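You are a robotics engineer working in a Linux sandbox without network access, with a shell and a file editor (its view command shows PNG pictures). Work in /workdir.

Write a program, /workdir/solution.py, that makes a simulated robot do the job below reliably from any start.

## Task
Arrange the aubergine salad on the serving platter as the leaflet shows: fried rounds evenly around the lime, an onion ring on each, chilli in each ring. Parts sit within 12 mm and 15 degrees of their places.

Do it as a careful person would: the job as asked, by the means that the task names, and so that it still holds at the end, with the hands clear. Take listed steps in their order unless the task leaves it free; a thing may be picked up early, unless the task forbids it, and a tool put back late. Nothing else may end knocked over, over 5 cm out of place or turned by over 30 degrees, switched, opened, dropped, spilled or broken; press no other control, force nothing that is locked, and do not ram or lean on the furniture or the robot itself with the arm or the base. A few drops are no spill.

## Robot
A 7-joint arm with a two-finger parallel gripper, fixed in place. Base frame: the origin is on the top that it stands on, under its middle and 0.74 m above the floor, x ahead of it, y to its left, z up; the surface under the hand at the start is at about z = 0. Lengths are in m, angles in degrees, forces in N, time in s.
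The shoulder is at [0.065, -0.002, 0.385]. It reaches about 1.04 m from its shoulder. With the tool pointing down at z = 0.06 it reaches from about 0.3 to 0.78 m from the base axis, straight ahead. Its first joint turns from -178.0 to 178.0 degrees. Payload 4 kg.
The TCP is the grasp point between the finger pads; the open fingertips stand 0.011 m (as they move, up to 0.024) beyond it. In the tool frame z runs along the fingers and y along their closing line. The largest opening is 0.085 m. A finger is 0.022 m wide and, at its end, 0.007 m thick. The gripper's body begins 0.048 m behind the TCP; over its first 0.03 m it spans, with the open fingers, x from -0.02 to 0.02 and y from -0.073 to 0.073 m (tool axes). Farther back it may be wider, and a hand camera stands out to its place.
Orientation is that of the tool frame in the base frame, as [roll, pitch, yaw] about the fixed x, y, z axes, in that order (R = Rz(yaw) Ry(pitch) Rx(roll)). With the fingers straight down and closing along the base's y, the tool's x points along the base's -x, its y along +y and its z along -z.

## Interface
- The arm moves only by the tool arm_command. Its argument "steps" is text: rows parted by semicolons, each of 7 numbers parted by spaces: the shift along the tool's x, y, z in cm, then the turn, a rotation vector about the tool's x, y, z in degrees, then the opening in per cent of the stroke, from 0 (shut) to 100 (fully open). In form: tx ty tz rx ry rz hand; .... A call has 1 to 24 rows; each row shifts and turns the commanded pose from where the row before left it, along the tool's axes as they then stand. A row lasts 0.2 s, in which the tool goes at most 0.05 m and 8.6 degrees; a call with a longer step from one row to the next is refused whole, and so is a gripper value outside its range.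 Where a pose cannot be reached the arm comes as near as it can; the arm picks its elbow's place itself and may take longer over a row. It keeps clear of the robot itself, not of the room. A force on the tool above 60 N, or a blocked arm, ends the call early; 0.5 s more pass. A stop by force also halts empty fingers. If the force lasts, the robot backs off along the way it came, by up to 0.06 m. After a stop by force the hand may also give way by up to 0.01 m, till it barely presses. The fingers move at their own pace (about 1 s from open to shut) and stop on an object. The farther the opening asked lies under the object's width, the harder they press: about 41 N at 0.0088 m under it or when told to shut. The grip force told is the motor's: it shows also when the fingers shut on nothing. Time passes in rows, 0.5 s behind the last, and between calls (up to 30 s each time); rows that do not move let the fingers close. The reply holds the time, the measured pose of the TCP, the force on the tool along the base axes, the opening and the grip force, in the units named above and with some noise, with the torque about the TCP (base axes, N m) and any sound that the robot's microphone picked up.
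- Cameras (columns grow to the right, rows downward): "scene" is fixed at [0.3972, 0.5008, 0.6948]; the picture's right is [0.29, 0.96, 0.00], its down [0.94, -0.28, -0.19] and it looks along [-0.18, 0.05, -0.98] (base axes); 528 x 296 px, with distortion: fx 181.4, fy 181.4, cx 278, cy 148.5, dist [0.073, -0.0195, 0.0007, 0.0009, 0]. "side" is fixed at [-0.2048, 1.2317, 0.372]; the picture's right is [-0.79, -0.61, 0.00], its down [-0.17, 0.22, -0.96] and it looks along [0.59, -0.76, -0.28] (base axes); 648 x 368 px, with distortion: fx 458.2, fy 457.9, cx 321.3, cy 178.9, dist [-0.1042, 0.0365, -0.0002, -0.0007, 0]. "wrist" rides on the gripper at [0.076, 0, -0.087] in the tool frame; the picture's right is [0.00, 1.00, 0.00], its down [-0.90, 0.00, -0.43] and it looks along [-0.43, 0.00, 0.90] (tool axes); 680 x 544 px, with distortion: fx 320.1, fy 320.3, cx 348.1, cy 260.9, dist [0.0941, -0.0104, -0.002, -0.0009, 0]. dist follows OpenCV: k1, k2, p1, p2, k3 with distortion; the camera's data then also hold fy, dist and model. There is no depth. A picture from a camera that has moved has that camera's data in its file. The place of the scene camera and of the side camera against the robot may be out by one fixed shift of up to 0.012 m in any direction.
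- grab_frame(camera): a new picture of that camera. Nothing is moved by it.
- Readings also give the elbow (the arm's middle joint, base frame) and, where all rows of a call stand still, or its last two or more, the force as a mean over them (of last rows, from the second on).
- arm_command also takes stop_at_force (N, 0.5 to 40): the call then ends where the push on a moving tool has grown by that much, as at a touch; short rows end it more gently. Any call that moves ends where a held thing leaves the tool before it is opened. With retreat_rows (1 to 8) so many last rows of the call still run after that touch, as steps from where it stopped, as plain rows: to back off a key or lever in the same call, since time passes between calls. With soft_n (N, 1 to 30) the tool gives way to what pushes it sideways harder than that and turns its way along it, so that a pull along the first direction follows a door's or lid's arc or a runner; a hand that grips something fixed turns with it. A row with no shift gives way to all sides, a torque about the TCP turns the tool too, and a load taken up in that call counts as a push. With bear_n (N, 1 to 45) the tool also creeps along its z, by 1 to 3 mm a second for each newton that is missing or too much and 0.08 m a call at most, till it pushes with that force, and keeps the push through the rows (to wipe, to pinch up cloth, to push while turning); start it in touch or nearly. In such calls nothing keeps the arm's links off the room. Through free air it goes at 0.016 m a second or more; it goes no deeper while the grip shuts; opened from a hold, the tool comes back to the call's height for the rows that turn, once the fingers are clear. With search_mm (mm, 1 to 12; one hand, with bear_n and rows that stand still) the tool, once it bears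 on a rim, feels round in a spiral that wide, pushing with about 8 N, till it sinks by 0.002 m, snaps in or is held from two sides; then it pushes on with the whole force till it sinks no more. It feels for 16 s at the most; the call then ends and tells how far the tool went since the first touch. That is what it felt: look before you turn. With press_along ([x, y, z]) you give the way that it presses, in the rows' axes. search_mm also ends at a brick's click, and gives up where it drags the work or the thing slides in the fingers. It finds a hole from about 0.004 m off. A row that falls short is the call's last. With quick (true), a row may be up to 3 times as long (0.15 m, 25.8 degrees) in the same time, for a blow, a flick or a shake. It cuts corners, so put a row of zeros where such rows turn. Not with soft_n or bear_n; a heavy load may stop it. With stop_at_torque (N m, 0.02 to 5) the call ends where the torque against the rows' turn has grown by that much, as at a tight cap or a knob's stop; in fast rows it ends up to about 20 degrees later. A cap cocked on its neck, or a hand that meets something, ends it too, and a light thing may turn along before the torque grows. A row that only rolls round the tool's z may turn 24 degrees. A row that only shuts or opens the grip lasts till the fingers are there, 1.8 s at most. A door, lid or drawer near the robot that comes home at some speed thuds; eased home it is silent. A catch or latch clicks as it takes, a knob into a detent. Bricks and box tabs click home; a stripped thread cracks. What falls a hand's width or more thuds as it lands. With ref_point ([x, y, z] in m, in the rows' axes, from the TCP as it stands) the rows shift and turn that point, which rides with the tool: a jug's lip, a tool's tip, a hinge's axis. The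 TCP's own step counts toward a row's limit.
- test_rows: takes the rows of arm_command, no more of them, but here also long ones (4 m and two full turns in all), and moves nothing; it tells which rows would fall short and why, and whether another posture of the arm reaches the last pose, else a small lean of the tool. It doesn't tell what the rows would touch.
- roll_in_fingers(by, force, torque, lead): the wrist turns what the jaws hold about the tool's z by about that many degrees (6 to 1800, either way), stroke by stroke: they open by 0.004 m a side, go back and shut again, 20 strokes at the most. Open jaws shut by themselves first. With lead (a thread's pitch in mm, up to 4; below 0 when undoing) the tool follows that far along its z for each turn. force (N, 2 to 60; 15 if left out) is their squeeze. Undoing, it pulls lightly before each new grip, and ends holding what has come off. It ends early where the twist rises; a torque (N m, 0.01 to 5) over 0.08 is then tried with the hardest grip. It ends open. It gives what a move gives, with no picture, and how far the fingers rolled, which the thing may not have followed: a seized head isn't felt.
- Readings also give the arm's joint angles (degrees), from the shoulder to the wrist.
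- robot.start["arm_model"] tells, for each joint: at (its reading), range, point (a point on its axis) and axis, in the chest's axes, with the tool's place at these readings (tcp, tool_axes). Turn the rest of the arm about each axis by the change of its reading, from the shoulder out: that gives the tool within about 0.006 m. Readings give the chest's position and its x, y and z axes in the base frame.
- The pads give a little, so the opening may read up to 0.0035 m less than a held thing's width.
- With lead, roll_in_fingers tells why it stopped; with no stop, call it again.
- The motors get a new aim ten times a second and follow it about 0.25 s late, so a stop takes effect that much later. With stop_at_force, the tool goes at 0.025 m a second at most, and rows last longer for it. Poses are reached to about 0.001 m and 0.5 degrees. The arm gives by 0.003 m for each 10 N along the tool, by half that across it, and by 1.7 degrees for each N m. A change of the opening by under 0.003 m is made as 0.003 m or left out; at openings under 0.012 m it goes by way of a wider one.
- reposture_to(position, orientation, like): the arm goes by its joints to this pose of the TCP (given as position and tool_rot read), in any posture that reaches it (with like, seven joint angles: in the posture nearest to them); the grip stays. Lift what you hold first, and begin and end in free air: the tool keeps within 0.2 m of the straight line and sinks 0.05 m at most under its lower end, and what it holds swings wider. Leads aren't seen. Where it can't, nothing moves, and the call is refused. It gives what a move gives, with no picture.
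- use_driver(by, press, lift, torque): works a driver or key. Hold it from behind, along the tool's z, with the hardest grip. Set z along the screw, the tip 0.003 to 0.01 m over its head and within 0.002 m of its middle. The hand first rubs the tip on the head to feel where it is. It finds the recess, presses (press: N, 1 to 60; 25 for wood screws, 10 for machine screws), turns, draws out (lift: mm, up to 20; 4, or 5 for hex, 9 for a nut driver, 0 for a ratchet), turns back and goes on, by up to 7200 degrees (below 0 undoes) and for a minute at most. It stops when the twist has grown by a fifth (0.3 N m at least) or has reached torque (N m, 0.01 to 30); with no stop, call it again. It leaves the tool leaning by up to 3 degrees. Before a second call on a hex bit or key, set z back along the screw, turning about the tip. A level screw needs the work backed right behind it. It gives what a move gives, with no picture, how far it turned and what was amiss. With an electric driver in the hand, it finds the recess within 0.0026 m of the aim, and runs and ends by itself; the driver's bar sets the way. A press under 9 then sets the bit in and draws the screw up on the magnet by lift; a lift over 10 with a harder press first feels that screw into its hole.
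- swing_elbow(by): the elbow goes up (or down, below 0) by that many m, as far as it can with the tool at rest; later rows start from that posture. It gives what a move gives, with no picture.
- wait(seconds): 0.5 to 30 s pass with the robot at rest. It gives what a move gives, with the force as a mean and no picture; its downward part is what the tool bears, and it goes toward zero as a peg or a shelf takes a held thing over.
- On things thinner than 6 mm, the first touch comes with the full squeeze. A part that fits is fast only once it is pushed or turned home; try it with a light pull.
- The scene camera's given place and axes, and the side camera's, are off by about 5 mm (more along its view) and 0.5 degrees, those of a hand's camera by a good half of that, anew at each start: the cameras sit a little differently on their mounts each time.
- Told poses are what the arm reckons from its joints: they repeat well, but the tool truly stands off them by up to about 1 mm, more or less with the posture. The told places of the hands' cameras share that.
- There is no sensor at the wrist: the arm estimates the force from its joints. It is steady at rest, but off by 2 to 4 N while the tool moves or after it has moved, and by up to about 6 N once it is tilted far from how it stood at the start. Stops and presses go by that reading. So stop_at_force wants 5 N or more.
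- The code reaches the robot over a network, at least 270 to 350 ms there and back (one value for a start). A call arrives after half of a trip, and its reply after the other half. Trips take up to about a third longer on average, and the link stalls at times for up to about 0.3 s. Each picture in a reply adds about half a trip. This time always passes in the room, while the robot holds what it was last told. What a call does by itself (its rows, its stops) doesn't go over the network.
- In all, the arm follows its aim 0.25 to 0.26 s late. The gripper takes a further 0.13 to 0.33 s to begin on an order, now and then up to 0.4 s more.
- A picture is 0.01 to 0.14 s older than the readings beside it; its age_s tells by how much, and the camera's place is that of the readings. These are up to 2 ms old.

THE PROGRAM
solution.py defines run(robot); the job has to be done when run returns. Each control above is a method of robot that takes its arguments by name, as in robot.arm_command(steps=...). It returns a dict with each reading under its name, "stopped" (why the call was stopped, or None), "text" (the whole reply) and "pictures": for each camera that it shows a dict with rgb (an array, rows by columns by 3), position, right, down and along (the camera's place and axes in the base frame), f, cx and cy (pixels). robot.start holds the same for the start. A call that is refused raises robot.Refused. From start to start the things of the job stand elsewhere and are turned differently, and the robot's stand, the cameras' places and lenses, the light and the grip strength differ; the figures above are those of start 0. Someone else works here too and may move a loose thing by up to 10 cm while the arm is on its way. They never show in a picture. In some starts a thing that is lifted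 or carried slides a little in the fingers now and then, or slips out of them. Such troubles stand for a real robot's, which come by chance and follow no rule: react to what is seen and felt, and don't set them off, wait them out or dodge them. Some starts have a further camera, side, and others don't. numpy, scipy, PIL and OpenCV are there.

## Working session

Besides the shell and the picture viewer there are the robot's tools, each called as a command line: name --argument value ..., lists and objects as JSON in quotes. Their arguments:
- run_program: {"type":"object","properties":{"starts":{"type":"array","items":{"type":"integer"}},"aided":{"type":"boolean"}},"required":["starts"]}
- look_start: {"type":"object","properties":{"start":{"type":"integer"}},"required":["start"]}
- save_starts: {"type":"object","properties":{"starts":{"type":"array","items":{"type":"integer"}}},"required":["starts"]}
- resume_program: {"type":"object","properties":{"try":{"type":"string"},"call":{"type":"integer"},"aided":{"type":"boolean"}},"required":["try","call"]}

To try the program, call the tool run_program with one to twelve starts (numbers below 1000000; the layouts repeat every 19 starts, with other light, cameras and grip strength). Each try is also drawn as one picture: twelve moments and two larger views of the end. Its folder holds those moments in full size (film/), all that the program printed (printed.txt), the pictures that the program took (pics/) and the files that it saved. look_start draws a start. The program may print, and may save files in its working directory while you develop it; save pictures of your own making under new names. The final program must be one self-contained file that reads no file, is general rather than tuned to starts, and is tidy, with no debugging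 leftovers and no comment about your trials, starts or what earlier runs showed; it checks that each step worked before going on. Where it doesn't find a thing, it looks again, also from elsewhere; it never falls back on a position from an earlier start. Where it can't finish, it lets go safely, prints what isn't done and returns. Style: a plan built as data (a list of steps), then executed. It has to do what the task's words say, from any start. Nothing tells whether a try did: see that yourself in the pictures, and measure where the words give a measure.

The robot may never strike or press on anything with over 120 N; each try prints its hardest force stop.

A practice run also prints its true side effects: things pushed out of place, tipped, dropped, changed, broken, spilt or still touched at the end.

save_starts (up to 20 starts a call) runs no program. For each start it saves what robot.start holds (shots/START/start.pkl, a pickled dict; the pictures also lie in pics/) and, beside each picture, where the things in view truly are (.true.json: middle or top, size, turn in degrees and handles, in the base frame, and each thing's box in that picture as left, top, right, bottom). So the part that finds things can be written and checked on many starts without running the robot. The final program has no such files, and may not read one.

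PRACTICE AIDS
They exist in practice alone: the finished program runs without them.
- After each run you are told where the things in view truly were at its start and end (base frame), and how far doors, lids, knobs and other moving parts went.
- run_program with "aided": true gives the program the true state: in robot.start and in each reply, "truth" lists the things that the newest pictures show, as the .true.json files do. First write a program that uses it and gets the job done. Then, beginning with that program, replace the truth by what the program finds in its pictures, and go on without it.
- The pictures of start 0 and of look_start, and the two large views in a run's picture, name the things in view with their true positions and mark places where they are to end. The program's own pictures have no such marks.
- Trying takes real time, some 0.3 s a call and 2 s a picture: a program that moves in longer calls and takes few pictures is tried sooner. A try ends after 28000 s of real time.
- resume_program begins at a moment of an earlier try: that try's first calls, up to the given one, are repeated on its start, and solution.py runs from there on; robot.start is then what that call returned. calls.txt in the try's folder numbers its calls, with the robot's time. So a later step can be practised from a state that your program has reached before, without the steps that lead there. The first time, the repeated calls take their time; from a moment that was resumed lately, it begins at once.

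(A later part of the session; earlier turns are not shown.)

```bash
cd /workdir && cat src/h_plan.py src/i_arm.py
```

```text
# ---------------------------------------------------------------- choosing poses for the hand

@dataclass
class Pose:
    """A pose of the TCP with the fingers closing level, or an array of such poses."""
    place: np.ndarray
    heading: np.ndarray
    lean: np.ndarray

    def __getitem__(self, index):
        return Pose(self.place[index], self.heading[index], self.lean[index])

    @property
    def axes(self):
        return tool_axes(self.heading, self.lean)

    @property
    def wrist(self):
        """The wrist's place, from the shoulder."""
        return self.place - HAND_LENGTH * self.axes[..., 2] - SHOULDER

    @property
    def twist(self):
        return wrap(self.heading - bearing(self.wrist))

    def raised(self, height):
        return Pose(self.place + np.asarray(height)[..., None] * UP, self.heading, self.lean)

    def within_reach(self):
        """The pose, drawn in toward the shoulder if the arm is too short for it."""
        level = self.wrist * [1, 1, 0]
        excess = norm(level) - np.sqrt(WRIST_RANGE[1] ** 2 - self.wrist[..., 2] ** 2)
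        return Pose(self.place - unit(level) * np.maximum(excess, 0)[..., None], self.heading, self.lean)

    def unlike(self, other):
        """By how many degrees the two hands' ways of gripping differ."""
        return np.hypot(wrap(self.heading - other.heading), self.lean - other.lean)

    def to_base(self, points):
        return points @ np.float32(np.swapaxes(self.axes, -1, -2)) + np.float32(self.place[..., None, :])

    def holding(self, held):
        """Where a piece is that is given in the tool's frame."""
        return Piece(held.kind, self.place + self.axes @ held.centre, self.axes @ held.axis)

    def held(self, piece):
        """A piece in the tool's frame."""
        return Piece(piece.kind, (piece.centre - self.place) @ self.axes, piece.axis @ self.axes)

    def strain(self):
        """How awkward the pose is for the arm with its elbow up; infinite where it is out of reach."""
        wrist = self.wrist
        span, out = norm(wrist), norm(wrist[..., :2])
        fold = np.arccos(np.clip((span ** 2 + FOREARM ** 2 - UPPER_ARM ** 2) / (2 * span * FOREARM), -1, 1))
        pitch = (np.arctan2(wrist[..., 2], out) - fold)[..., None]
        forearm = np.cos(pitch) * towards(bearing(wrist)) + np.sin(pitch) * UP
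        bend = np.degrees(np.arccos(np.clip((forearm * self.axes[..., 2]).sum(-1), -1, 1)))
        reached = (span > WRIST_RANGE[0]) & (span < WRIST_RANGE[1]) & (out > 0.24) & (bend < 110) & (abs(self.twist) < 140)
        backward = ramp(self.lean * np.cos(np.radians(self.twist)) - 90 - np.degrees(pitch[..., 0]), -15, 15)
        sideways = self.lean * np.sin(np.radians(self.twist))
        cost = ((self.twist / 100) ** 2 + (sideways / 40) ** 2 + ((self.lean - 28) / 60) ** 2
                + 2 * ramp(self.lean, 45, 65) + ramp(span, 0.715, 0.735) + ramp(out, 0.34, 0.24) + backward)
        return np.where(reached, cost, np.inf)


class Room:
    """Tells how high the hand has to be to keep clear of a relief, with more or less to spare."""
    MARGINS = ((0.006, 0.0), (0.003, 0.7), (0.0015, 2.5))   # sideways margins, and the cost of having no more

    def __init__(self, relief, hand, failures):
        self.hand, self.failures = hand, failures
        tall = Relief(relief.corner, relief.heights * (relief.heights > 0.045)).widened(0.006)
        self.relief = Relief(relief.corner, np.maximum(relief.heights, tall.heights))
        self.layers = [self.relief.widened(margin).heights for margin, _ in self.MARGINS]
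        self.costs = np.array([[cost] for _, cost in self.MARGINS])

    def effort(self, poses):
        """The poses' strain, and more for turning the hand or for being like a pose that has failed."""
        costs = poses.strain() + 0.5 * ((poses.unlike(self.hand) > 6) | (apart(poses.place, self.hand.place) > 0.015))
        for failed in self.failures:
            costs += 3 * np.exp(-(poses.unlike(failed) / 25) ** 2) * (apart(poses.place, failed.place) < 0.02)
        return costs

    def lifts(self, poses, narrow, wide):
        """For each margin and pose, how far the hand has to be raised to be free at these openings."""
        lifts = np.zeros((len(self.layers), len(poses.lean)))
        for lean in np.unique(poses.lean):
            points = poses[poses.lean == lean].to_base(underside(narrow, wide, lean))
            cells = self.relief.cells(points)
            lifts[:, poses.lean == lean] = [(layer[cells] - points[..., 2]).max(-1) for layer in self.layers]
        return np.maximum(lifts + CLEARANCE, 0)


@dataclass
class Choice:
    """A pose chosen for taking or putting a piece; false where there is none."""
    cost: float = np.inf
    pose: Pose = None
    opening: float = STROKE

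    def __bool__(self):
        return bool(np.isfinite(self.cost))

    def __lt__(self, other):
        return self.cost < other.cost


@dataclass
class Goal:
    """Where a piece may be set down: places for the middle of its underside, each with a cost."""
    places: np.ndarray
    costs: np.ndarray
    final: bool


LEANS = sorted(np.arange(-35.0, 66, 5), key=lambda lean: abs(lean - 35))
HEADINGS = np.arange(0.0, 360, 10)


def combinations(*ranges):
    return [values.ravel() for values in np.meshgrid(*ranges, indexing="ij")]


def cheapest(costs, poses, lifts, openings):
    margin, index = np.unravel_index(costs.argmin(), costs.shape)
    return Choice(costs[margin, index], poses[index].raised(lifts[margin, index]), openings[index])


def grip_cost(piece, poses):
    """How poorly the pads would bear on the piece."""
    kind, axes = piece.kind, poses.axes
    flank = (piece.centre + np.linspace(*kind.flank, 12)[:, None] * piece.axis - poses.place[..., None, :]) @ axes
    inside = np.minimum(FINGER_WIDTH / 2 - abs(flank[..., 0]), fingertip(kind.width) - flank[..., 2])
    contact = ramp(inside, 0, 0.0025).mean(-1) * np.ptp(kind.flank)
    askew = np.degrees(np.arcsin(np.clip(abs(axes[..., 1] @ piece.axis), 0, 1)))
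    if kind is CHILLI:
        askew = np.minimum(askew, 100 - askew)
    return np.where((contact > 0.0025) & (askew < 45), (0.005 / (contact + 1e-6)) ** 2 + (askew / 10) ** 2, np.inf)


def choose_take(piece, room, lean, headings, bound):
    """The best way to take a piece with this lean."""
    kind, tip = piece.kind, fingertip(piece.kind.width)
    heading, along, depth = combinations(headings, np.linspace(-0.014, 0.014, 9), kind.depths)
    place = piece.centre + np.mean(kind.flank) * piece.axis
    corner = tip * np.cos(np.radians(lean)) + FINGER_WIDTH / 2 * abs(np.sin(np.radians(lean)))
    axes = tool_axes(heading, lean)
    offset = (along[:, None] * axes[..., 0] + tip * axes[..., 2]) * [1, 1, 0]
    poses = Pose(place - offset, heading, np.full_like(heading, lean)).raised(corner - depth)
    costs = room.effort(poses) + 0.1 * (along / 0.01) ** 2
    usable = costs + grip_cost(piece, poses) < bound
    if not usable.any():
        return Choice()
    poses, costs, choices = poses[usable], costs[usable], []
    for gap, gap_cost in ((0.012, 0), (0.006, 1.2)):
        lifts = room.lifts(poses, kind.width, kind.width + gap)
        total = costs + gap_cost + room.costs + [grip_cost(piece, poses.raised(lift)) for lift in lifts]
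        choices.append(cheapest(total, poses, lifts, np.full(len(costs), kind.width + gap)))
    return min(choices)


def squared_up(held):
    """A piece in the tool's frame, once the pads have centred it and turned it square to them."""
    lengthwise = abs(held.axis[1]) > 0.75
    return Piece(held.kind, held.centre * [1, 0, 1], unit(held.axis * ([0, 1, 0] if lengthwise else [1, 0, 1])))


def choose_put(held, goal, room, bound=np.inf):
    """The best way to set down a held piece. Off the platter it may also be laid ready to be stood up."""
    kind = held.kind
    index, heading, lean = combinations(np.arange(len(goal.places)), HEADINGS, LEANS)
    heading = heading + bearing(goal.places - SHOULDER)[index]
    axes = tool_axes(heading, lean)
    axis, body = axes @ held.axis, held.to_base(revolve(kind.outline))
    place = goal.places[index] - axes @ held.centre * [1, 1, 0]
    poses = Pose(place, heading, lean).raised(0.001 - (axes[:, 2] @ body.T).min(1))
    tilt = np.degrees(np.arccos(np.clip(abs(axis[:, 2]) if kind.two_sided else axis[:, 2], -1, 1)))
    if goal.final:
        askew = np.where(tilt < 0.4 * kind.topples, (7 * tilt / kind.topples) ** 2, np.inf)
    else:
        crosswise = wrap(bearing(axis) - bearing(place - SHOULDER), 180)
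        laid = np.where(abs(tilt - 90) < 10, 12 + (crosswise / 20) ** 2 + ((tilt - 90) / 5) ** 2, np.inf)
        askew = np.where(tilt < kind.topples, (3 * tilt / kind.topples) ** 2, laid)
    costs = goal.costs[index] + room.effort(poses) + askew
    usable = np.flatnonzero(costs < bound)
    usable = usable[np.argsort(costs[usable])[:250]]
    if not len(usable):
        return Choice()
    poses, opening = poses[usable], kind.width + RELEASE_GAP
    drops = room.lifts(poses, kind.width, opening)
    total = costs[usable] + room.costs + np.where(drops < 0.011, (drops / 0.0035) ** 2, np.inf)
    return cheapest(total, poses, drops, np.full(len(usable), opening))


def choose_transfer(piece, goal, room, bound=np.inf):
    """The best way to take a piece such that it can be put at the goal, with the cost of both."""
    best = Choice()
    headings = HEADINGS + bearing(piece.axis if piece.tilt > 1 else piece.centre - SHOULDER)
    sides = np.split(headings - 90, 2) if piece.tilt > 1 else [headings]
    for lean, side in product(LEANS, sides):
        take = choose_take(piece, room, lean, side, bound)
        if take.cost < bound:
            put = choose_put(squared_up(take.pose.held(piece)), goal, room, bound - take.cost)
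            best = min(best, replace(take, cost=take.cost + put.cost))
            bound = min(bound, best.cost)
    return best


def spare_places(kind, board, relief):
    """A goal of a few bare places within easy reach, on the board if there is room."""
    x, y = combinations(np.arange(-0.3, 0.11, 0.01), np.arange(-0.12, 0.15, 0.01))
    places = board.to_base(np.column_stack([x, y, 0 * x]))
    places[:, 2] = relief.at(places)
    around = level_grid((0, 0), 0.08, 0.004, 0).reshape(-1, 3)
    rise = relief.at(places[:, None] + around) - places[:, 2:]
    even, free = (np.where(bump > 0.002, norm(around), 0.08).min(1) for bump in (abs(rise), rise))
    costs = ((0.08 - free) / 0.03) ** 2 + ((apart(places, SHOULDER) - 0.5) / 0.08) ** 2 + 1.5 * (places[:, 2] == 0)
    chosen = []
    for index in np.argsort(costs + 100 * (even < kind.radius + 0.015)):
        if len(chosen) < 4 and all(apart(places[index], places[chosen]) > 0.06):
            chosen.append(index)
    return Goal(places[chosen], costs[chosen], final=False)


def viewpoints(place, relief, twist, last=None):
    """Two poses that show a place from different sides; the second may be given."""
    heading, lean, distance = combinations(bearing(place - SHOULDER) + np.arange(-90, 91, 15),
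                                           np.arange(0.0, 56, 5), (0.2, 0.24, 0.29, 0.36))
    axes = tool_axes(heading, lean)
    sight = axes @ unit(CAMERA_AXES @ [0, 0.2, -1])
    poses = Pose(place + distance[:, None] * sight - axes @ CAMERA_PLACE, heading, lean)
    hand = poses.to_base(hand_points(STROKE, STROKE)[::7])
    ray = place + np.arange(0.04, 0.3, 0.005)[:, None, None] * sight
    crowded = (relief.at(hand) + 0.03 > hand[..., 2]).any(1)
    blind = (relief.at(ray) > ray[..., 2]).any(0)
    costs = (poses.strain() + ((poses.twist - twist) / 50) ** 2 + 12 * (1 - sight[:, 2]) + 10 * distance
             + 1000 * crowded + 5 * blind)
    last = last or poses[costs.argmin()]
    other_sight = unit(last.place + last.axes @ CAMERA_PLACE - place)
    spread = np.degrees(np.arccos(np.clip(sight @ other_sight, -1, 1)))
    return poses[(costs + 8 * ramp(spread, 28, 0)).argmin()], last


def route(start, end, relief, points):
    """Poses from above the start to above the end, no higher than the hand needs to clear the relief."""
    def blend(first, second):
        return np.linspace(first, second, 60)

    way, lean = blend(bearing(start.wrist), bearing(end.wrist)), blend(start.lean, end.lean)
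    heading = way + blend(start.twist, end.twist)
    place = SHOULDER + blend(norm(start.wrist[:2]), norm(end.wrist[:2]))[:, None] * towards(way)
    poses = Pose((place + HAND_LENGTH * tool_axes(heading, lean)[..., 2]) * [1, 1, 0], heading, lean)
    heights = blend(start.place[2], end.place[2])
    for _ in range(2):
        hand = poses.raised(heights).within_reach().to_base(points)
        heights = heights + np.maximum((relief.at(hand) - hand[..., 2]).max(1) + 0.015, 0)
        heights = np.minimum(np.maximum.accumulate(heights), np.maximum.accumulate(heights[::-1])[::-1])
        if heights.max() > 0.6:
            return None
    return poses.raised(heights).within_reach()


# ---------------------------------------------------------------- moving the arm

class Snag(Exception):
    """Something didn't go as planned, and may be tried again."""


class Stuck(Exception):
    """The job can't go on."""


class Arm:
    def __init__(self, robot):
        self.robot, self.reading, self.opening = robot, robot.start, STROKE

    @property
    def place(self):
        return np.array(self.reading["position"], float)

    @property
    def turn(self):
        return Rotation.from_euler("xyz", self.reading["tool_rot"], degrees=True)

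    @property
    def pose(self):
        _, closing, pointing = self.turn.as_matrix().T
        ahead = unit(np.cross(UP, closing))
        return Pose(self.place, bearing(ahead), np.degrees(np.arctan2(pointing @ ahead, -pointing[2])))

    @property
    def grips(self):
        return self.reading["finger_force"] > 1

    def send(self, rows, **stops):
        """Runs rows of shifts and turns; tells whether they ran to their end."""
        for first in range(0, len(rows), 24):
            steps = "; ".join(" ".join(f"{value:.4f}" for value in (*row, 100 * self.opening / STROKE))
                              for row in rows[first:first + 24])
            self.reading = self.robot.arm_command(steps=steps, **stops)
            if self.reading["stopped"]:
                return False
        return True

    def follow(self, legs, **stops):
        """Moves along legs (places, tool axes, longest stride), easing in and out of each."""
        place, turn, rows = self.place, self.turn, []
        for places, axes, stride in legs:
            places = np.vstack([place, places])
            turns = Rotation.from_matrix(np.vstack([turn.as_matrix(), axes.reshape(-1, 3)]).reshape(-1, 3, 3))
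            angles = np.degrees((turns[:-1].inv() * turns[1:]).magnitude())
            effort = np.r_[0, np.cumsum(np.maximum(norm(np.diff(places, axis=0)) / stride, angles / 7) + 1e-6)]
            paces = np.r_[0.5, np.ones(int(effort[-1])), 0.5]
            marks = np.minimum(np.cumsum(paces) / paces.sum(), 1) * effort[-1]
            for mark, next_turn in zip(marks, Slerp(effort, turns)(marks)):
                next_place = np.array([np.interp(mark, effort, column) for column in places.T])
                rows.append([*100 * turn.inv().apply(next_place - place), *(turn.inv() * next_turn).as_rotvec(degrees=True)])
                place, turn = next_place, next_turn
        return self.send(rows + [np.zeros(6)], **stops)

    def move(self, pose, stride=0.015, **stops):
        return self.follow([(pose.place, pose.axes, stride)], **stops)

    def lower(self, pose):
        """Goes straight down to a pose, stopping at a touch. Gives the height that is left."""
        over = pose.raised(self.place[2] - pose.place[2]).within_reach()
        self.follow([(over.place, over.axes, 0.005), (pose.place, pose.axes, 0.004)], stop_at_force=6)
        return self.place[2] - pose.place[2]

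    def set_opening(self, opening):
        if opening != self.opening:
            self.opening = opening
            self.send(np.zeros((2, 6)))

    def grip(self, opening):
        """Shuts to an opening, and little by little more until the pads bear. Small changes go by way of a wider one."""
        self.set_opening(opening)
        for tighter in (0.0011, 0.0022):
            if self.reading["finger_force"] < 2.8:
                self.set_opening(opening + 0.004)
                self.set_opening(opening - tighter)

    def is_at(self, pose):
        return norm(self.place - pose.place) < 0.005 and self.pose.unlike(pose) < 3

    def go_home(self, way):
        """Rises, then takes a posture with the elbow up and the camera outward, facing this way."""
        axes, drawn_in = self.turn.as_matrix(), SHOULDER + 0.42 * towards(bearing(self.place - SHOULDER))
        self.follow([(at_height(self.place, max(self.place[2], 0.2)), axes, 0.03), (at_height(drawn_in, 0.4), axes, 0.04)])
        self.reading = self.robot.reposture_to(
            position=at_height(SHOULDER + 0.42 * towards(way), 0.38).tolist(),
            orientation=Rotation.from_matrix(tool_axes(way, 10)).as_euler("xyz", degrees=True).tolist(),
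            like=[float(way), 15, 0, 100, 0, 55, 0])
```

```bash
cd /workdir && cat src/j_job.py; cat dev/debug.py dev/build.sh dev/lg.sh
```

```text
# ---------------------------------------------------------------- the job

@dataclass(frozen=True)
class Step:
    """One piece to be placed, at a radius and an angle in the platter's frame."""
    kind: Kind
    radius: float = 0.0
    angle: float = 0.0

    def __str__(self):
        return f"{self.kind.name} " + (f"at {self.angle} degrees" if self.radius else "in the middle")

    def place(self, platter):
        return platter.to_base(self.radius * towards(self.angle))


def make_plan(platter):
    """The leaflet's steps in its order; each layer goes from the far side to the near one."""
    circle_steps = [Step(ROUND, CIRCLE_RADIUS, angle) for angle in CIRCLE_ANGLES]
    circle_steps.sort(key=lambda step: -apart(step.place(platter), SHOULDER))
    return [Step(LIME)] + [replace(step, kind=kind) for kind in (ROUND, RING, CHILLI) for step in circle_steps]


class Job:
    def __init__(self, robot):
        self.robot, self.arm = robot, Arm(robot)
        self.mount, self.gains = np.zeros(6), LAMPLIGHT_GAINS
        self.fixtures, self.bare = None, Relief.flat(SHOULDER, 0.1)
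        self.plan, self.pieces, self.held = [], [], None
        self.failures, self.surveys, self.unfound = [], 0, 0

    # ---- what is known

    def relief(self, without=None):
        return self.bare.with_pieces(piece for piece in self.pieces if piece is not without)

    def room(self, without=None):
        return Room(self.relief(without), self.arm.pose, self.failures)

    def piece_for(self, step):
        """The piece that sits as the step asks, or None."""
        seat = PLATTER_PROFILE[1][0]
        if step.kind in LIES_ON:
            if not self.piece_for(replace(step, kind=LIES_ON[step.kind])):
                return None
            seat += 2 * ROUND.half_height
        place = at_height(step.place(self.fixtures.platter), seat + step.kind.half_height)
        return next((piece for piece in self.pieces if piece.kind is step.kind and piece.tilt < TILT_TOLERANCE
                     and norm(piece.centre - place) < TOLERANCE), None)

    def undone(self):
        return [step for step in self.plan if not self.piece_for(step)]

    def missing(self):
        """How many of the pieces that the plan needs haven't been found."""
        return sum(max(0, sum(step.kind is kind for step in self.plan) - sum(piece.kind is kind for piece in self.pieces))
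                   for kind in KINDS)

    def goal(self, step, kind, without=None):
        """Where the step wants its piece; with no step, places to set a piece aside."""
        if step is None:
            return spare_places(kind, self.fixtures.board, self.relief(without))
        place = at_height(step.place(self.fixtures.platter), PLATTER_PROFILE[1][0])
        shifts = np.zeros((1, 3))
        if kind is ROUND:
            shifts = np.array([[0], [0.003]]) * towards(self.fixtures.platter.yaw + step.angle)
        elif kind in LIES_ON:
            base = self.piece_for(replace(step, kind=LIES_ON[kind]))
            if not base:
                raise Snag(f"the {LIES_ON[kind].name} under it has moved")
            place = at_height(base.centre + 0.3 * (place - base.centre), place[2] + 2 * ROUND.half_height)
        return Goal(place + shifts, norm(shifts) / 0.003, final=True)

    # ---- looking

    def picture(self):
        opening = self.arm.reading["grip_width"]
        view = View(self.robot.grab_frame(camera="wrist")["pictures"]["wrist"], opening, self.mount, self.gains)
        if self.fixtures:
            self.fixtures.mask(view)
        return view

    def picture_from(self, pose):
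        self.travel(pose)
        return self.picture()

    def find_board(self):
        """The board's rough spot, from the first pictures or else from a look around."""
        pictures = self.robot.start["pictures"]
        views = [View(pictures["scene"]), View(pictures["wrist"], self.arm.reading["grip_width"])]
        for way in (None, 0, 45, 90, -45, -90):
            if way is not None:
                self.arm.go_home(way)
                views = views[-2:] + [self.picture_from(Pose(at_height(SHOULDER + 0.5 * towards(way), 0.4), way, 30))]
            board = spot_board(views)
            press = board and find_press(views, board)
            if press:
                return turned_to(board, bearing(press.centre - board.centre) + 75)
        raise Stuck("the cutting board can't be found")

    def survey(self, board):
        """Maps the whole counter. Every other survey looks from other places."""
        if self.surveys == MOST_SURVEYS:
            raise Stuck("not every piece can be found")
        spread, sense = ((1, 1), (1.3, -1))[self.surveys % 2]
        self.surveys += 1
        pictures = []
        for (x, y, z), twist in SURVEY:
            offset = board.to_base([x * spread, y * spread, 0]) - SHOULDER
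            way, out = bearing(offset), max(norm(offset[:2]), 0.38)
            heading, lean = way + sense * twist, 25 if abs(twist) < 45 and out > 0.44 else 12
            camera = at_height(SHOULDER + out * towards(way), z)
            self.travel(Pose(camera - tool_axes(heading, lean) @ CAMERA_PLACE, heading, lean))
            self.arm.set_opening(STROKE)
            pictures.append(self.robot.grab_frame(camera="wrist")["pictures"]["wrist"])
        views = [View(picture, STROKE, self.mount, self.gains) for picture in pictures]
        board = turned_to(spot_board(views) or board, board.yaw)
        self.gains = white_balance(views, board)
        views = [View(picture, STROKE, self.mount, self.gains) for picture in pictures]
        platter = find_platter(views, board.centre, 0.45)
        if platter is None:
            return self.survey(board)
        self.mount, board, platter = calibrate(views, board, platter)
        views = [View(picture, STROKE, self.mount, self.gains) for picture in pictures]
        press, leaflets = find_press(views, board), find_leaflets(views, board)
        if not press or len(leaflets) < 2:
            return self.survey(board)
        self.fixtures = Fixtures(board, Spot(platter, platter_yaw(views, platter)), press, find_basket(views, board), leaflets)
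        self.bare = self.fixtures.relief()
        for view in views:
            self.fixtures.mask(view)
        self.pieces = find_pieces(views, self.bare, board.centre, 0.56)
        self.unfound = self.missing()

    def platter_shift(self, views):
        centre = refind_platter(views, self.fixtures.platter.centre)
        return np.inf if centre is None else apart(centre, self.fixtures.platter.centre)

    def update(self, views, place, reach=0.13):
        """Replaces what is known of the pieces near a place by what the views show."""
        def shown(piece):
            return apart(piece.centre, place) < reach - 0.01 and any(
                patch.in_sight > 0.9 for patch in patches_of(piece, views, ()))

        self.pieces = find_pieces(views, self.bare, place, reach, [piece for piece in self.pieces if not shown(piece)])

    def views_of(self, place, twist=0):
        first, second = viewpoints(place, self.relief().widened(0.015), twist)
        self.travel(first)
        self.arm.set_opening(STROKE)
        return [self.picture(), self.picture_from(second)]

    def look_at_platter(self, twist=0):
        views = self.views_of(self.fixtures.platter.centre + 0.03 * UP, twist)
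        if self.platter_shift(views) > 0.002:
            centre = find_platter(views, self.fixtures.platter.centre, 0.15)
            if centre is None or apart(centre, self.fixtures.platter.centre) > 0.015:
                return self.survey(self.fixtures.board)
            self.fixtures.platter = Spot(centre, platter_yaw(views, centre))
            self.bare = self.fixtures.relief()
        self.update(views, self.fixtures.platter.centre)

    # ---- handling

    def travel(self, end):
        """Moves over everything on the counter to a pose."""
        arm, end = self.arm, end.within_reach()
        points = hand_points(arm.opening, arm.opening)[::3]
        if self.held:
            points = np.vstack([points, self.held.to_base(revolve(self.held.kind.outline))])
        way = route(arm.pose, end, self.relief().widened(0.015), points)
        if way is None:
            raise Snag("there is no free way")
        legs = [(way.place, way.axes, 0.035)]
        if way.place[0, 2] > arm.place[2] + 0.003:
            legs.insert(0, (way.place[0], way.axes[0], 0.02))
        if way.place[-1, 2] > end.place[2] + 0.0005:
            legs.append((end.place, end.axes, 0.02))
        if not arm.follow(legs) or not (arm.is_at(end) or arm.move(end) and arm.is_at(end)):
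            raise Snag(arm.reading["stopped"] or "the arm fell short")

    def check_grip(self):
        """Looks how the held piece sits in the fingers, and gives that view."""
        if not self.arm.grips:
            raise Snag("nothing is between the fingers")
        view, pose = self.picture(), self.arm.pose
        self.held = pose.held(fit_held(pose.holding(self.held), view, pose.axes[:, 1], self.pieces))
        return view

    def take(self, piece, step, choice):
        arm = self.arm
        aside, hover = viewpoints(piece.centre, self.relief().widened(0.015), choice.pose.twist, choice.pose.raised(HOVER))
        views = [self.picture_from(aside)]
        arm.set_opening(choice.opening)
        self.update(views + [self.picture_from(hover)], piece.centre)
        piece = next((seen for seen in self.pieces if seen.kind is piece.kind and apart(seen.centre, piece.centre) < 0.006), None)
        if not piece:
            raise Snag("the piece isn't where it was")
        choice = choose_transfer(piece, self.goal(step, piece.kind, piece), self.room(piece))
        if not choice:
            raise Snag("the piece can't be taken as planned")
        self.hover_over(choice.pose)
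        arm.set_opening(choice.opening)
        self.failures.append(choice.pose)
        reached = arm.lower(choice.pose) < 0.003
        if reached:
            arm.grip(piece.kind.width - piece.kind.squeeze)
        if reached and arm.grips:
            self.held = squared_up(arm.pose.held(piece))
            self.pieces.remove(piece)
        else:
            arm.set_opening(choice.opening)
        arm.move(choice.pose.raised(HOVER).within_reach(), 0.008)
        self.check_grip()
        self.failures.pop()

    def hover_over(self, pose):
        """Goes to just above a pose, unless the hand is there; tells whether it was."""
        there = apart(self.arm.place, pose.place) < 0.007 and self.arm.pose.unlike(pose) < 7
        if not there:
            self.travel(pose.raised(HOVER))
        return there

    def put(self, step):
        arm = self.arm
        for _ in range(4):
            choice = choose_put(self.held, self.goal(step, self.held.kind), self.room())
            if not choice:
                raise Snag("the piece can't be put down as it is held")
            if self.hover_over(choice.pose):
                break
            view = self.check_grip()
            if step and self.platter_shift([view]) > 0.004:
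                self.failures.append(choice.pose)
                raise Snag("the platter isn't where it was")
        reached = arm.lower(choice.pose) < (0.007 if step else 0.02)
        if reached or not arm.grips:
            arm.set_opening(choice.opening)
            self.pieces.append(arm.pose.holding(self.held))
            self.held = None
        arm.move(choice.pose.raised(HOVER).within_reach(), 0.008)
        if not reached:
            self.failures.append(choice.pose)
            raise Snag("the piece didn't get down to its place")

    # ---- working through the plan

    def covered(self, piece):
        return any(other.centre[2] > piece.centre[2] + 0.004
                   and apart(other.centre, piece.centre) < other.kind.radius + piece.kind.radius - 0.004
                   for other in self.pieces)

    def best_move(self, pieces, step, bound=np.inf):
        """The cheapest transfer of one of the pieces to the step's place, or aside if there is no step."""
        best, best_piece = Choice(), None
        for piece in pieces:
            choice = choose_transfer(piece, self.goal(step, piece.kind, piece), self.room(piece), min(bound, best.cost))
            if choice.cost < min(bound, best.cost):
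                best, best_piece = choice, piece
        return best_piece, step, best

    def next_move(self, step):
        """The move that best serves a step. Stray pieces on the platter go first."""
        placed = [self.piece_for(other) for other in self.plan]
        loose = [piece for piece in self.pieces if piece not in placed]
        strays = [piece for piece in loose if apart(piece.centre, self.fixtures.platter.centre) < 0.11]
        wanted = strays or [piece for piece in loose if piece.kind is step.kind]
        free = [piece for piece in wanted if not self.covered(piece)]
        direct = self.best_move([piece for piece in free if piece.kind is step.kind and len(strays) < 2], step)
        bound = direct[2].cost - 4
        if 0 < bound < np.inf:
            spare = self.goal(None, step.kind).places[0] + step.kind.half_height * UP
            bound -= self.best_move([Piece(step.kind, spare)], step)[2].cost
        aside = self.best_move(free, None, bound)
        if aside[2] or direct[2]:
            return aside if aside[2] else direct
        return self.best_move([piece for piece in self.pieces if piece not in wanted and not self.covered(piece) and any(
            apart(piece.centre, other.centre) < piece.kind.radius + other.kind.radius + 0.012 for other in wanted)], None)

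    def advance(self, step):
        """Makes one move for a step, and looks at what came of it."""
        piece, step, choice = self.next_move(step)
        if not choice:
            return self.survey(self.fixtures.board)
        left = len(self.undone())
        self.take(piece, step, choice)
        self.put(step)
        if step is None:
            place = self.pieces[-1].centre
            self.update(self.views_of(place), place)
        self.look_at_platter()
        if len(self.undone()) > left - bool(step):
            self.look_at_platter(twist=50)

    def recover(self):
        """Sets aside what is still held, then looks at what may have changed."""
        place = at_height(self.arm.place, 0.02)
        if self.held and self.arm.grips:
            self.put(None)
        self.held = None
        self.update(self.views_of(place), place)
        self.look_at_platter()

    def execute(self):
        snagged = False
        for _ in range(MOST_MOVES):
            try:
                if snagged:
                    self.recover()
                    snagged = False
                if self.missing() > self.unfound:
                    self.survey(self.fixtures.board)
                if not self.undone():
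                    return
                self.advance(self.undone()[0])
            except Snag as snag:
                print(f"Trying again: {snag}.")
                if snagged:
                    self.arm.go_home(bearing(self.fixtures.board.centre - SHOULDER))
                snagged = True
        raise Stuck("too many moves have failed")


def run(robot):
    job = Job(robot)
    try:
        board = job.find_board()
        job.arm.go_home(bearing(board.centre - SHOULDER))
        job.survey(board)
        job.plan = make_plan(job.fixtures.platter)
        job.execute()
        job.arm.go_home(bearing(board.centre - SHOULDER))
        print("The salad is arranged.")
    except (Stuck, Snag, robot.Refused) as trouble:
        print(f"Stopping: {trouble}. Not done: {', '.join(map(str, job.undone())) or 'the whole salad'}.")


# ======== development wrappers (not part of the final file)
import pickle, time, traceback, functools
np.set_printoptions(precision=2, suppress=True, linewidth=220)
LOG = []; SNAPS = []; UPD = []; HELD = []
def log(*a): LOG.append(' '.join(str(x) for x in a))
def P(j, p):
    if p is None: return 'None'
    b = j.fixtures.board
    return f"{p.kind.name.split()[0]}{np.round(b.to_own(p.centre) * 1000).astype(int).tolist()}t{p.tilt:.0f}"
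def PO(p): return f"lean {p.lean:.0f} tw {p.twist:.0f} z {p.place[2] * 1000:.1f}"
def wrapm(cls, name, after=None, before=None):
    f = getattr(cls, name)
    @functools.wraps(f)
    def g(self, *a, **k):
        if before: before(self, *a, **k)
        r = f(self, *a, **k)
        if after: after(self, r, *a, **k)
        return r
    setattr(cls, name, g)
class Spy:
    def __init__(s, robot): s._r = robot; s.start = robot.start; s.Refused = robot.Refused; s.n = 0
    def __getattr__(s, n):
        f = getattr(s._r, n)
        def g(**k):
            s.n += 1; r = f(**k)
            if n == 'grab_frame':
                p = dict(r['pictures'][k['camera']]); r['pictures'][k['camera']]['idx'] = len(SNAPS)
                p['rgb'] = cv2.imencode('.jpg', p['rgb'][..., ::-1], [1, 97, cv2.IMWRITE_JPEG_SAMPLING_FACTOR, cv2.IMWRITE_JPEG_SAMPLING_FACTOR_444])[1]
                SNAPS.append(dict(pic=p, truth=r.get('truth'), reading={k: v for k, v in JOB[0].arm.reading.items() if k in ('position', 'tool_rot', 'grip_width')}, call=s.n))
            elif r.get('stopped') or r.get('sound'): log('    !!', s.n, n, r.get('stopped'), r.get('sound'), r.get('contact_force'))
            if 'joint angles' in r and (abs(r['joint angles'][2]) > 100 or abs(r['joint angles'][4]) > 168 or abs(r['joint angles'][6]) > 168 or r['elbow'][2] < .42) and s.n > 3: log('    joints', s.n, r['joint angles'], r['elbow'])
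            return r
        return g
JOB = []
wrapm(Job, '__init__', lambda j, r, *a: JOB.append(j))
wrapm(View, '__init__', lambda v, r, pic, *a, **k: setattr(v, 'idx', pic.get('idx')))
def state(j):
    F = j.fixtures; sp = lambda s: s and (s.centre, s.yaw)
    return dict(mount=j.mount, gains=j.gains, fix=[sp(F.board), sp(F.platter), sp(F.press), sp(F.basket), [sp(l) for l in F.leaflets]], pieces=[(KINDS.index(p.kind), p.centre, p.axis) for p in j.pieces])
def surveyed(j, r, b):
    UPD.append(dict(views=list(range(len(SNAPS) - 8, len(SNAPS))), place=j.fixtures.board.centre, reach=.56, **state(j)))
    log(f'SURVEY u{len(UPD) - 1} pics..{len(SNAPS) - 1}', [sum(p.kind is k for p in j.pieces) for k in KINDS], 'platter r %.3f' % apart(j.fixtures.platter.centre, SHOULDER), [P(j, p) for p in j.pieces if p.tilt > 5])
wrapm(Job, 'survey', surveyed)
wrapm(Job, 'next_move', lambda j, r, step: log(f'[{j.robot.n} t{j.arm.reading["time_s"]:.0f}] {step}:', P(j, r[0]), 'direct' if r[1] else 'ASIDE', f'cost {r[2].cost:.1f}', PO(r[2].pose) if r[2] else ''))
def upd0(j, *a, **k): j._old = list(j.pieces)
def upd1(j, r, views, place, reach=.13):
    UPD.append(dict(views=[v.idx for v in views], place=place, reach=reach, **state(j)))
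    same = lambda p, q: p.kind is q.kind and norm(p.centre - q.centre) < .003 and abs(p.axis @ q.axis) > .98
    gone = [P(j, p) for p in j._old if not any(same(p, q) for q in j.pieces)]; new = [P(j, p) + str(np.round(p.dbg[0][:3], 2)) + str(np.round(p.dbg[1], 2)) for p in j.pieces if not any(same(p, q) for q in j._old)]
    if gone or new: log(f'    u{len(UPD) - 1}', [v.idx for v in views], 'gone', *gone, 'new', *new)
wrapm(Job, 'update', upd1, upd0)
wrapm(Job, 'check_grip', lambda j, r: log(f'    held p{r.idx}', np.round(DBG[-1], 2), 'w %.1f F %.1f' % (j.arm.reading['grip_width'] * 1000, j.arm.reading['finger_force'])))
wrapm(Job, 'check_grip', None, lambda j: j.held and j.arm.grips and HELD.append((len(SNAPS), KINDS.index(j.held.kind), j.held.centre, j.held.axis)))
wrapm(Job, 'platter_shift', lambda j, r, v: r > .002 and log('    platter shift', [x.idx for x in v], round(r * 1000, 1) if r < 9 else r))
wrapm(Arm, 'lower', lambda a, r, pose: log('    lower', PO(pose), 'err', np.round((a.place - pose.place) * 1000, 1), 'F', a.reading['contact_force']))
_run = run; _print = print
def print(*a): log('>>', *a)
def run(robot):
    t0 = time.process_time()
    try: _run(Spy(robot))
    except Exception: log(traceback.format_exc())
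    j = JOB[0]
    log('END robot time', j.arm.reading['time_s'], 'cpu', round(time.process_time() - t0), 'pics', len(SNAPS))
    open('log.txt', 'w').write('\n'.join(LOG) + '\n'); pickle.dump(dict(snaps=SNAPS, upd=UPD, held=HELD), open('dbg.pkl', 'wb'))
    _print('\n'.join(l[:200] for l in LOG if l.startswith(('>>', 'END', 'Trace')))[-700:])
#!/bin/bash
cd /workdir
if [ "$1" = final ]; then cat src/*.py > solution.py; else cat src/*.py dev/debug.py > solution.py; fi
python -c "import solution" && wc -l solution.py
#!/bin/bash
# prints only the moves of a run in which something unusual happened
python - "$@" <<'P'
import sys,re
for d in sys.argv[1:]:
    t=open(f'/workdir/runs/{d}/log.txt').read();print('==',d)
    for b in re.split(r'\n(?=\[\d+ t)',t)[1:]:
        L=b.split('\n');ups=[l for l in L if l.startswith('    u')]
        cnt=lambda l:[len(re.findall(r'[a-z]\[',x)) for x in l.split(' new')]
        if 'ASIDE' in b or '!!' in b or 'Trying' in b or 'SURVEY' in b or 'Stopping' in b or 'Trace' in b or 'joints' in b or any(len(set(cnt(l)))>1 for l in ups):
            last=''
            for l in L:
                if l.startswith(('    held','END','>> The s')) or not l or ('joints' in l and 'joints' in last):continue
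                last=l;l=re.sub(r'\[[ 0-9.]+\]\[[ 0-9.]+\]','',l);l=re.sub(r'; the commanded.*?(None|\[)',r' \1',l).replace('the force on the tool changed by as much as was asked','touch').replace('arm_command ','')
                if l.startswith('    lower'):l=l.split(' err')[0]
                print(l[:170].replace('    ',' ').replace(', ',','))
P
```

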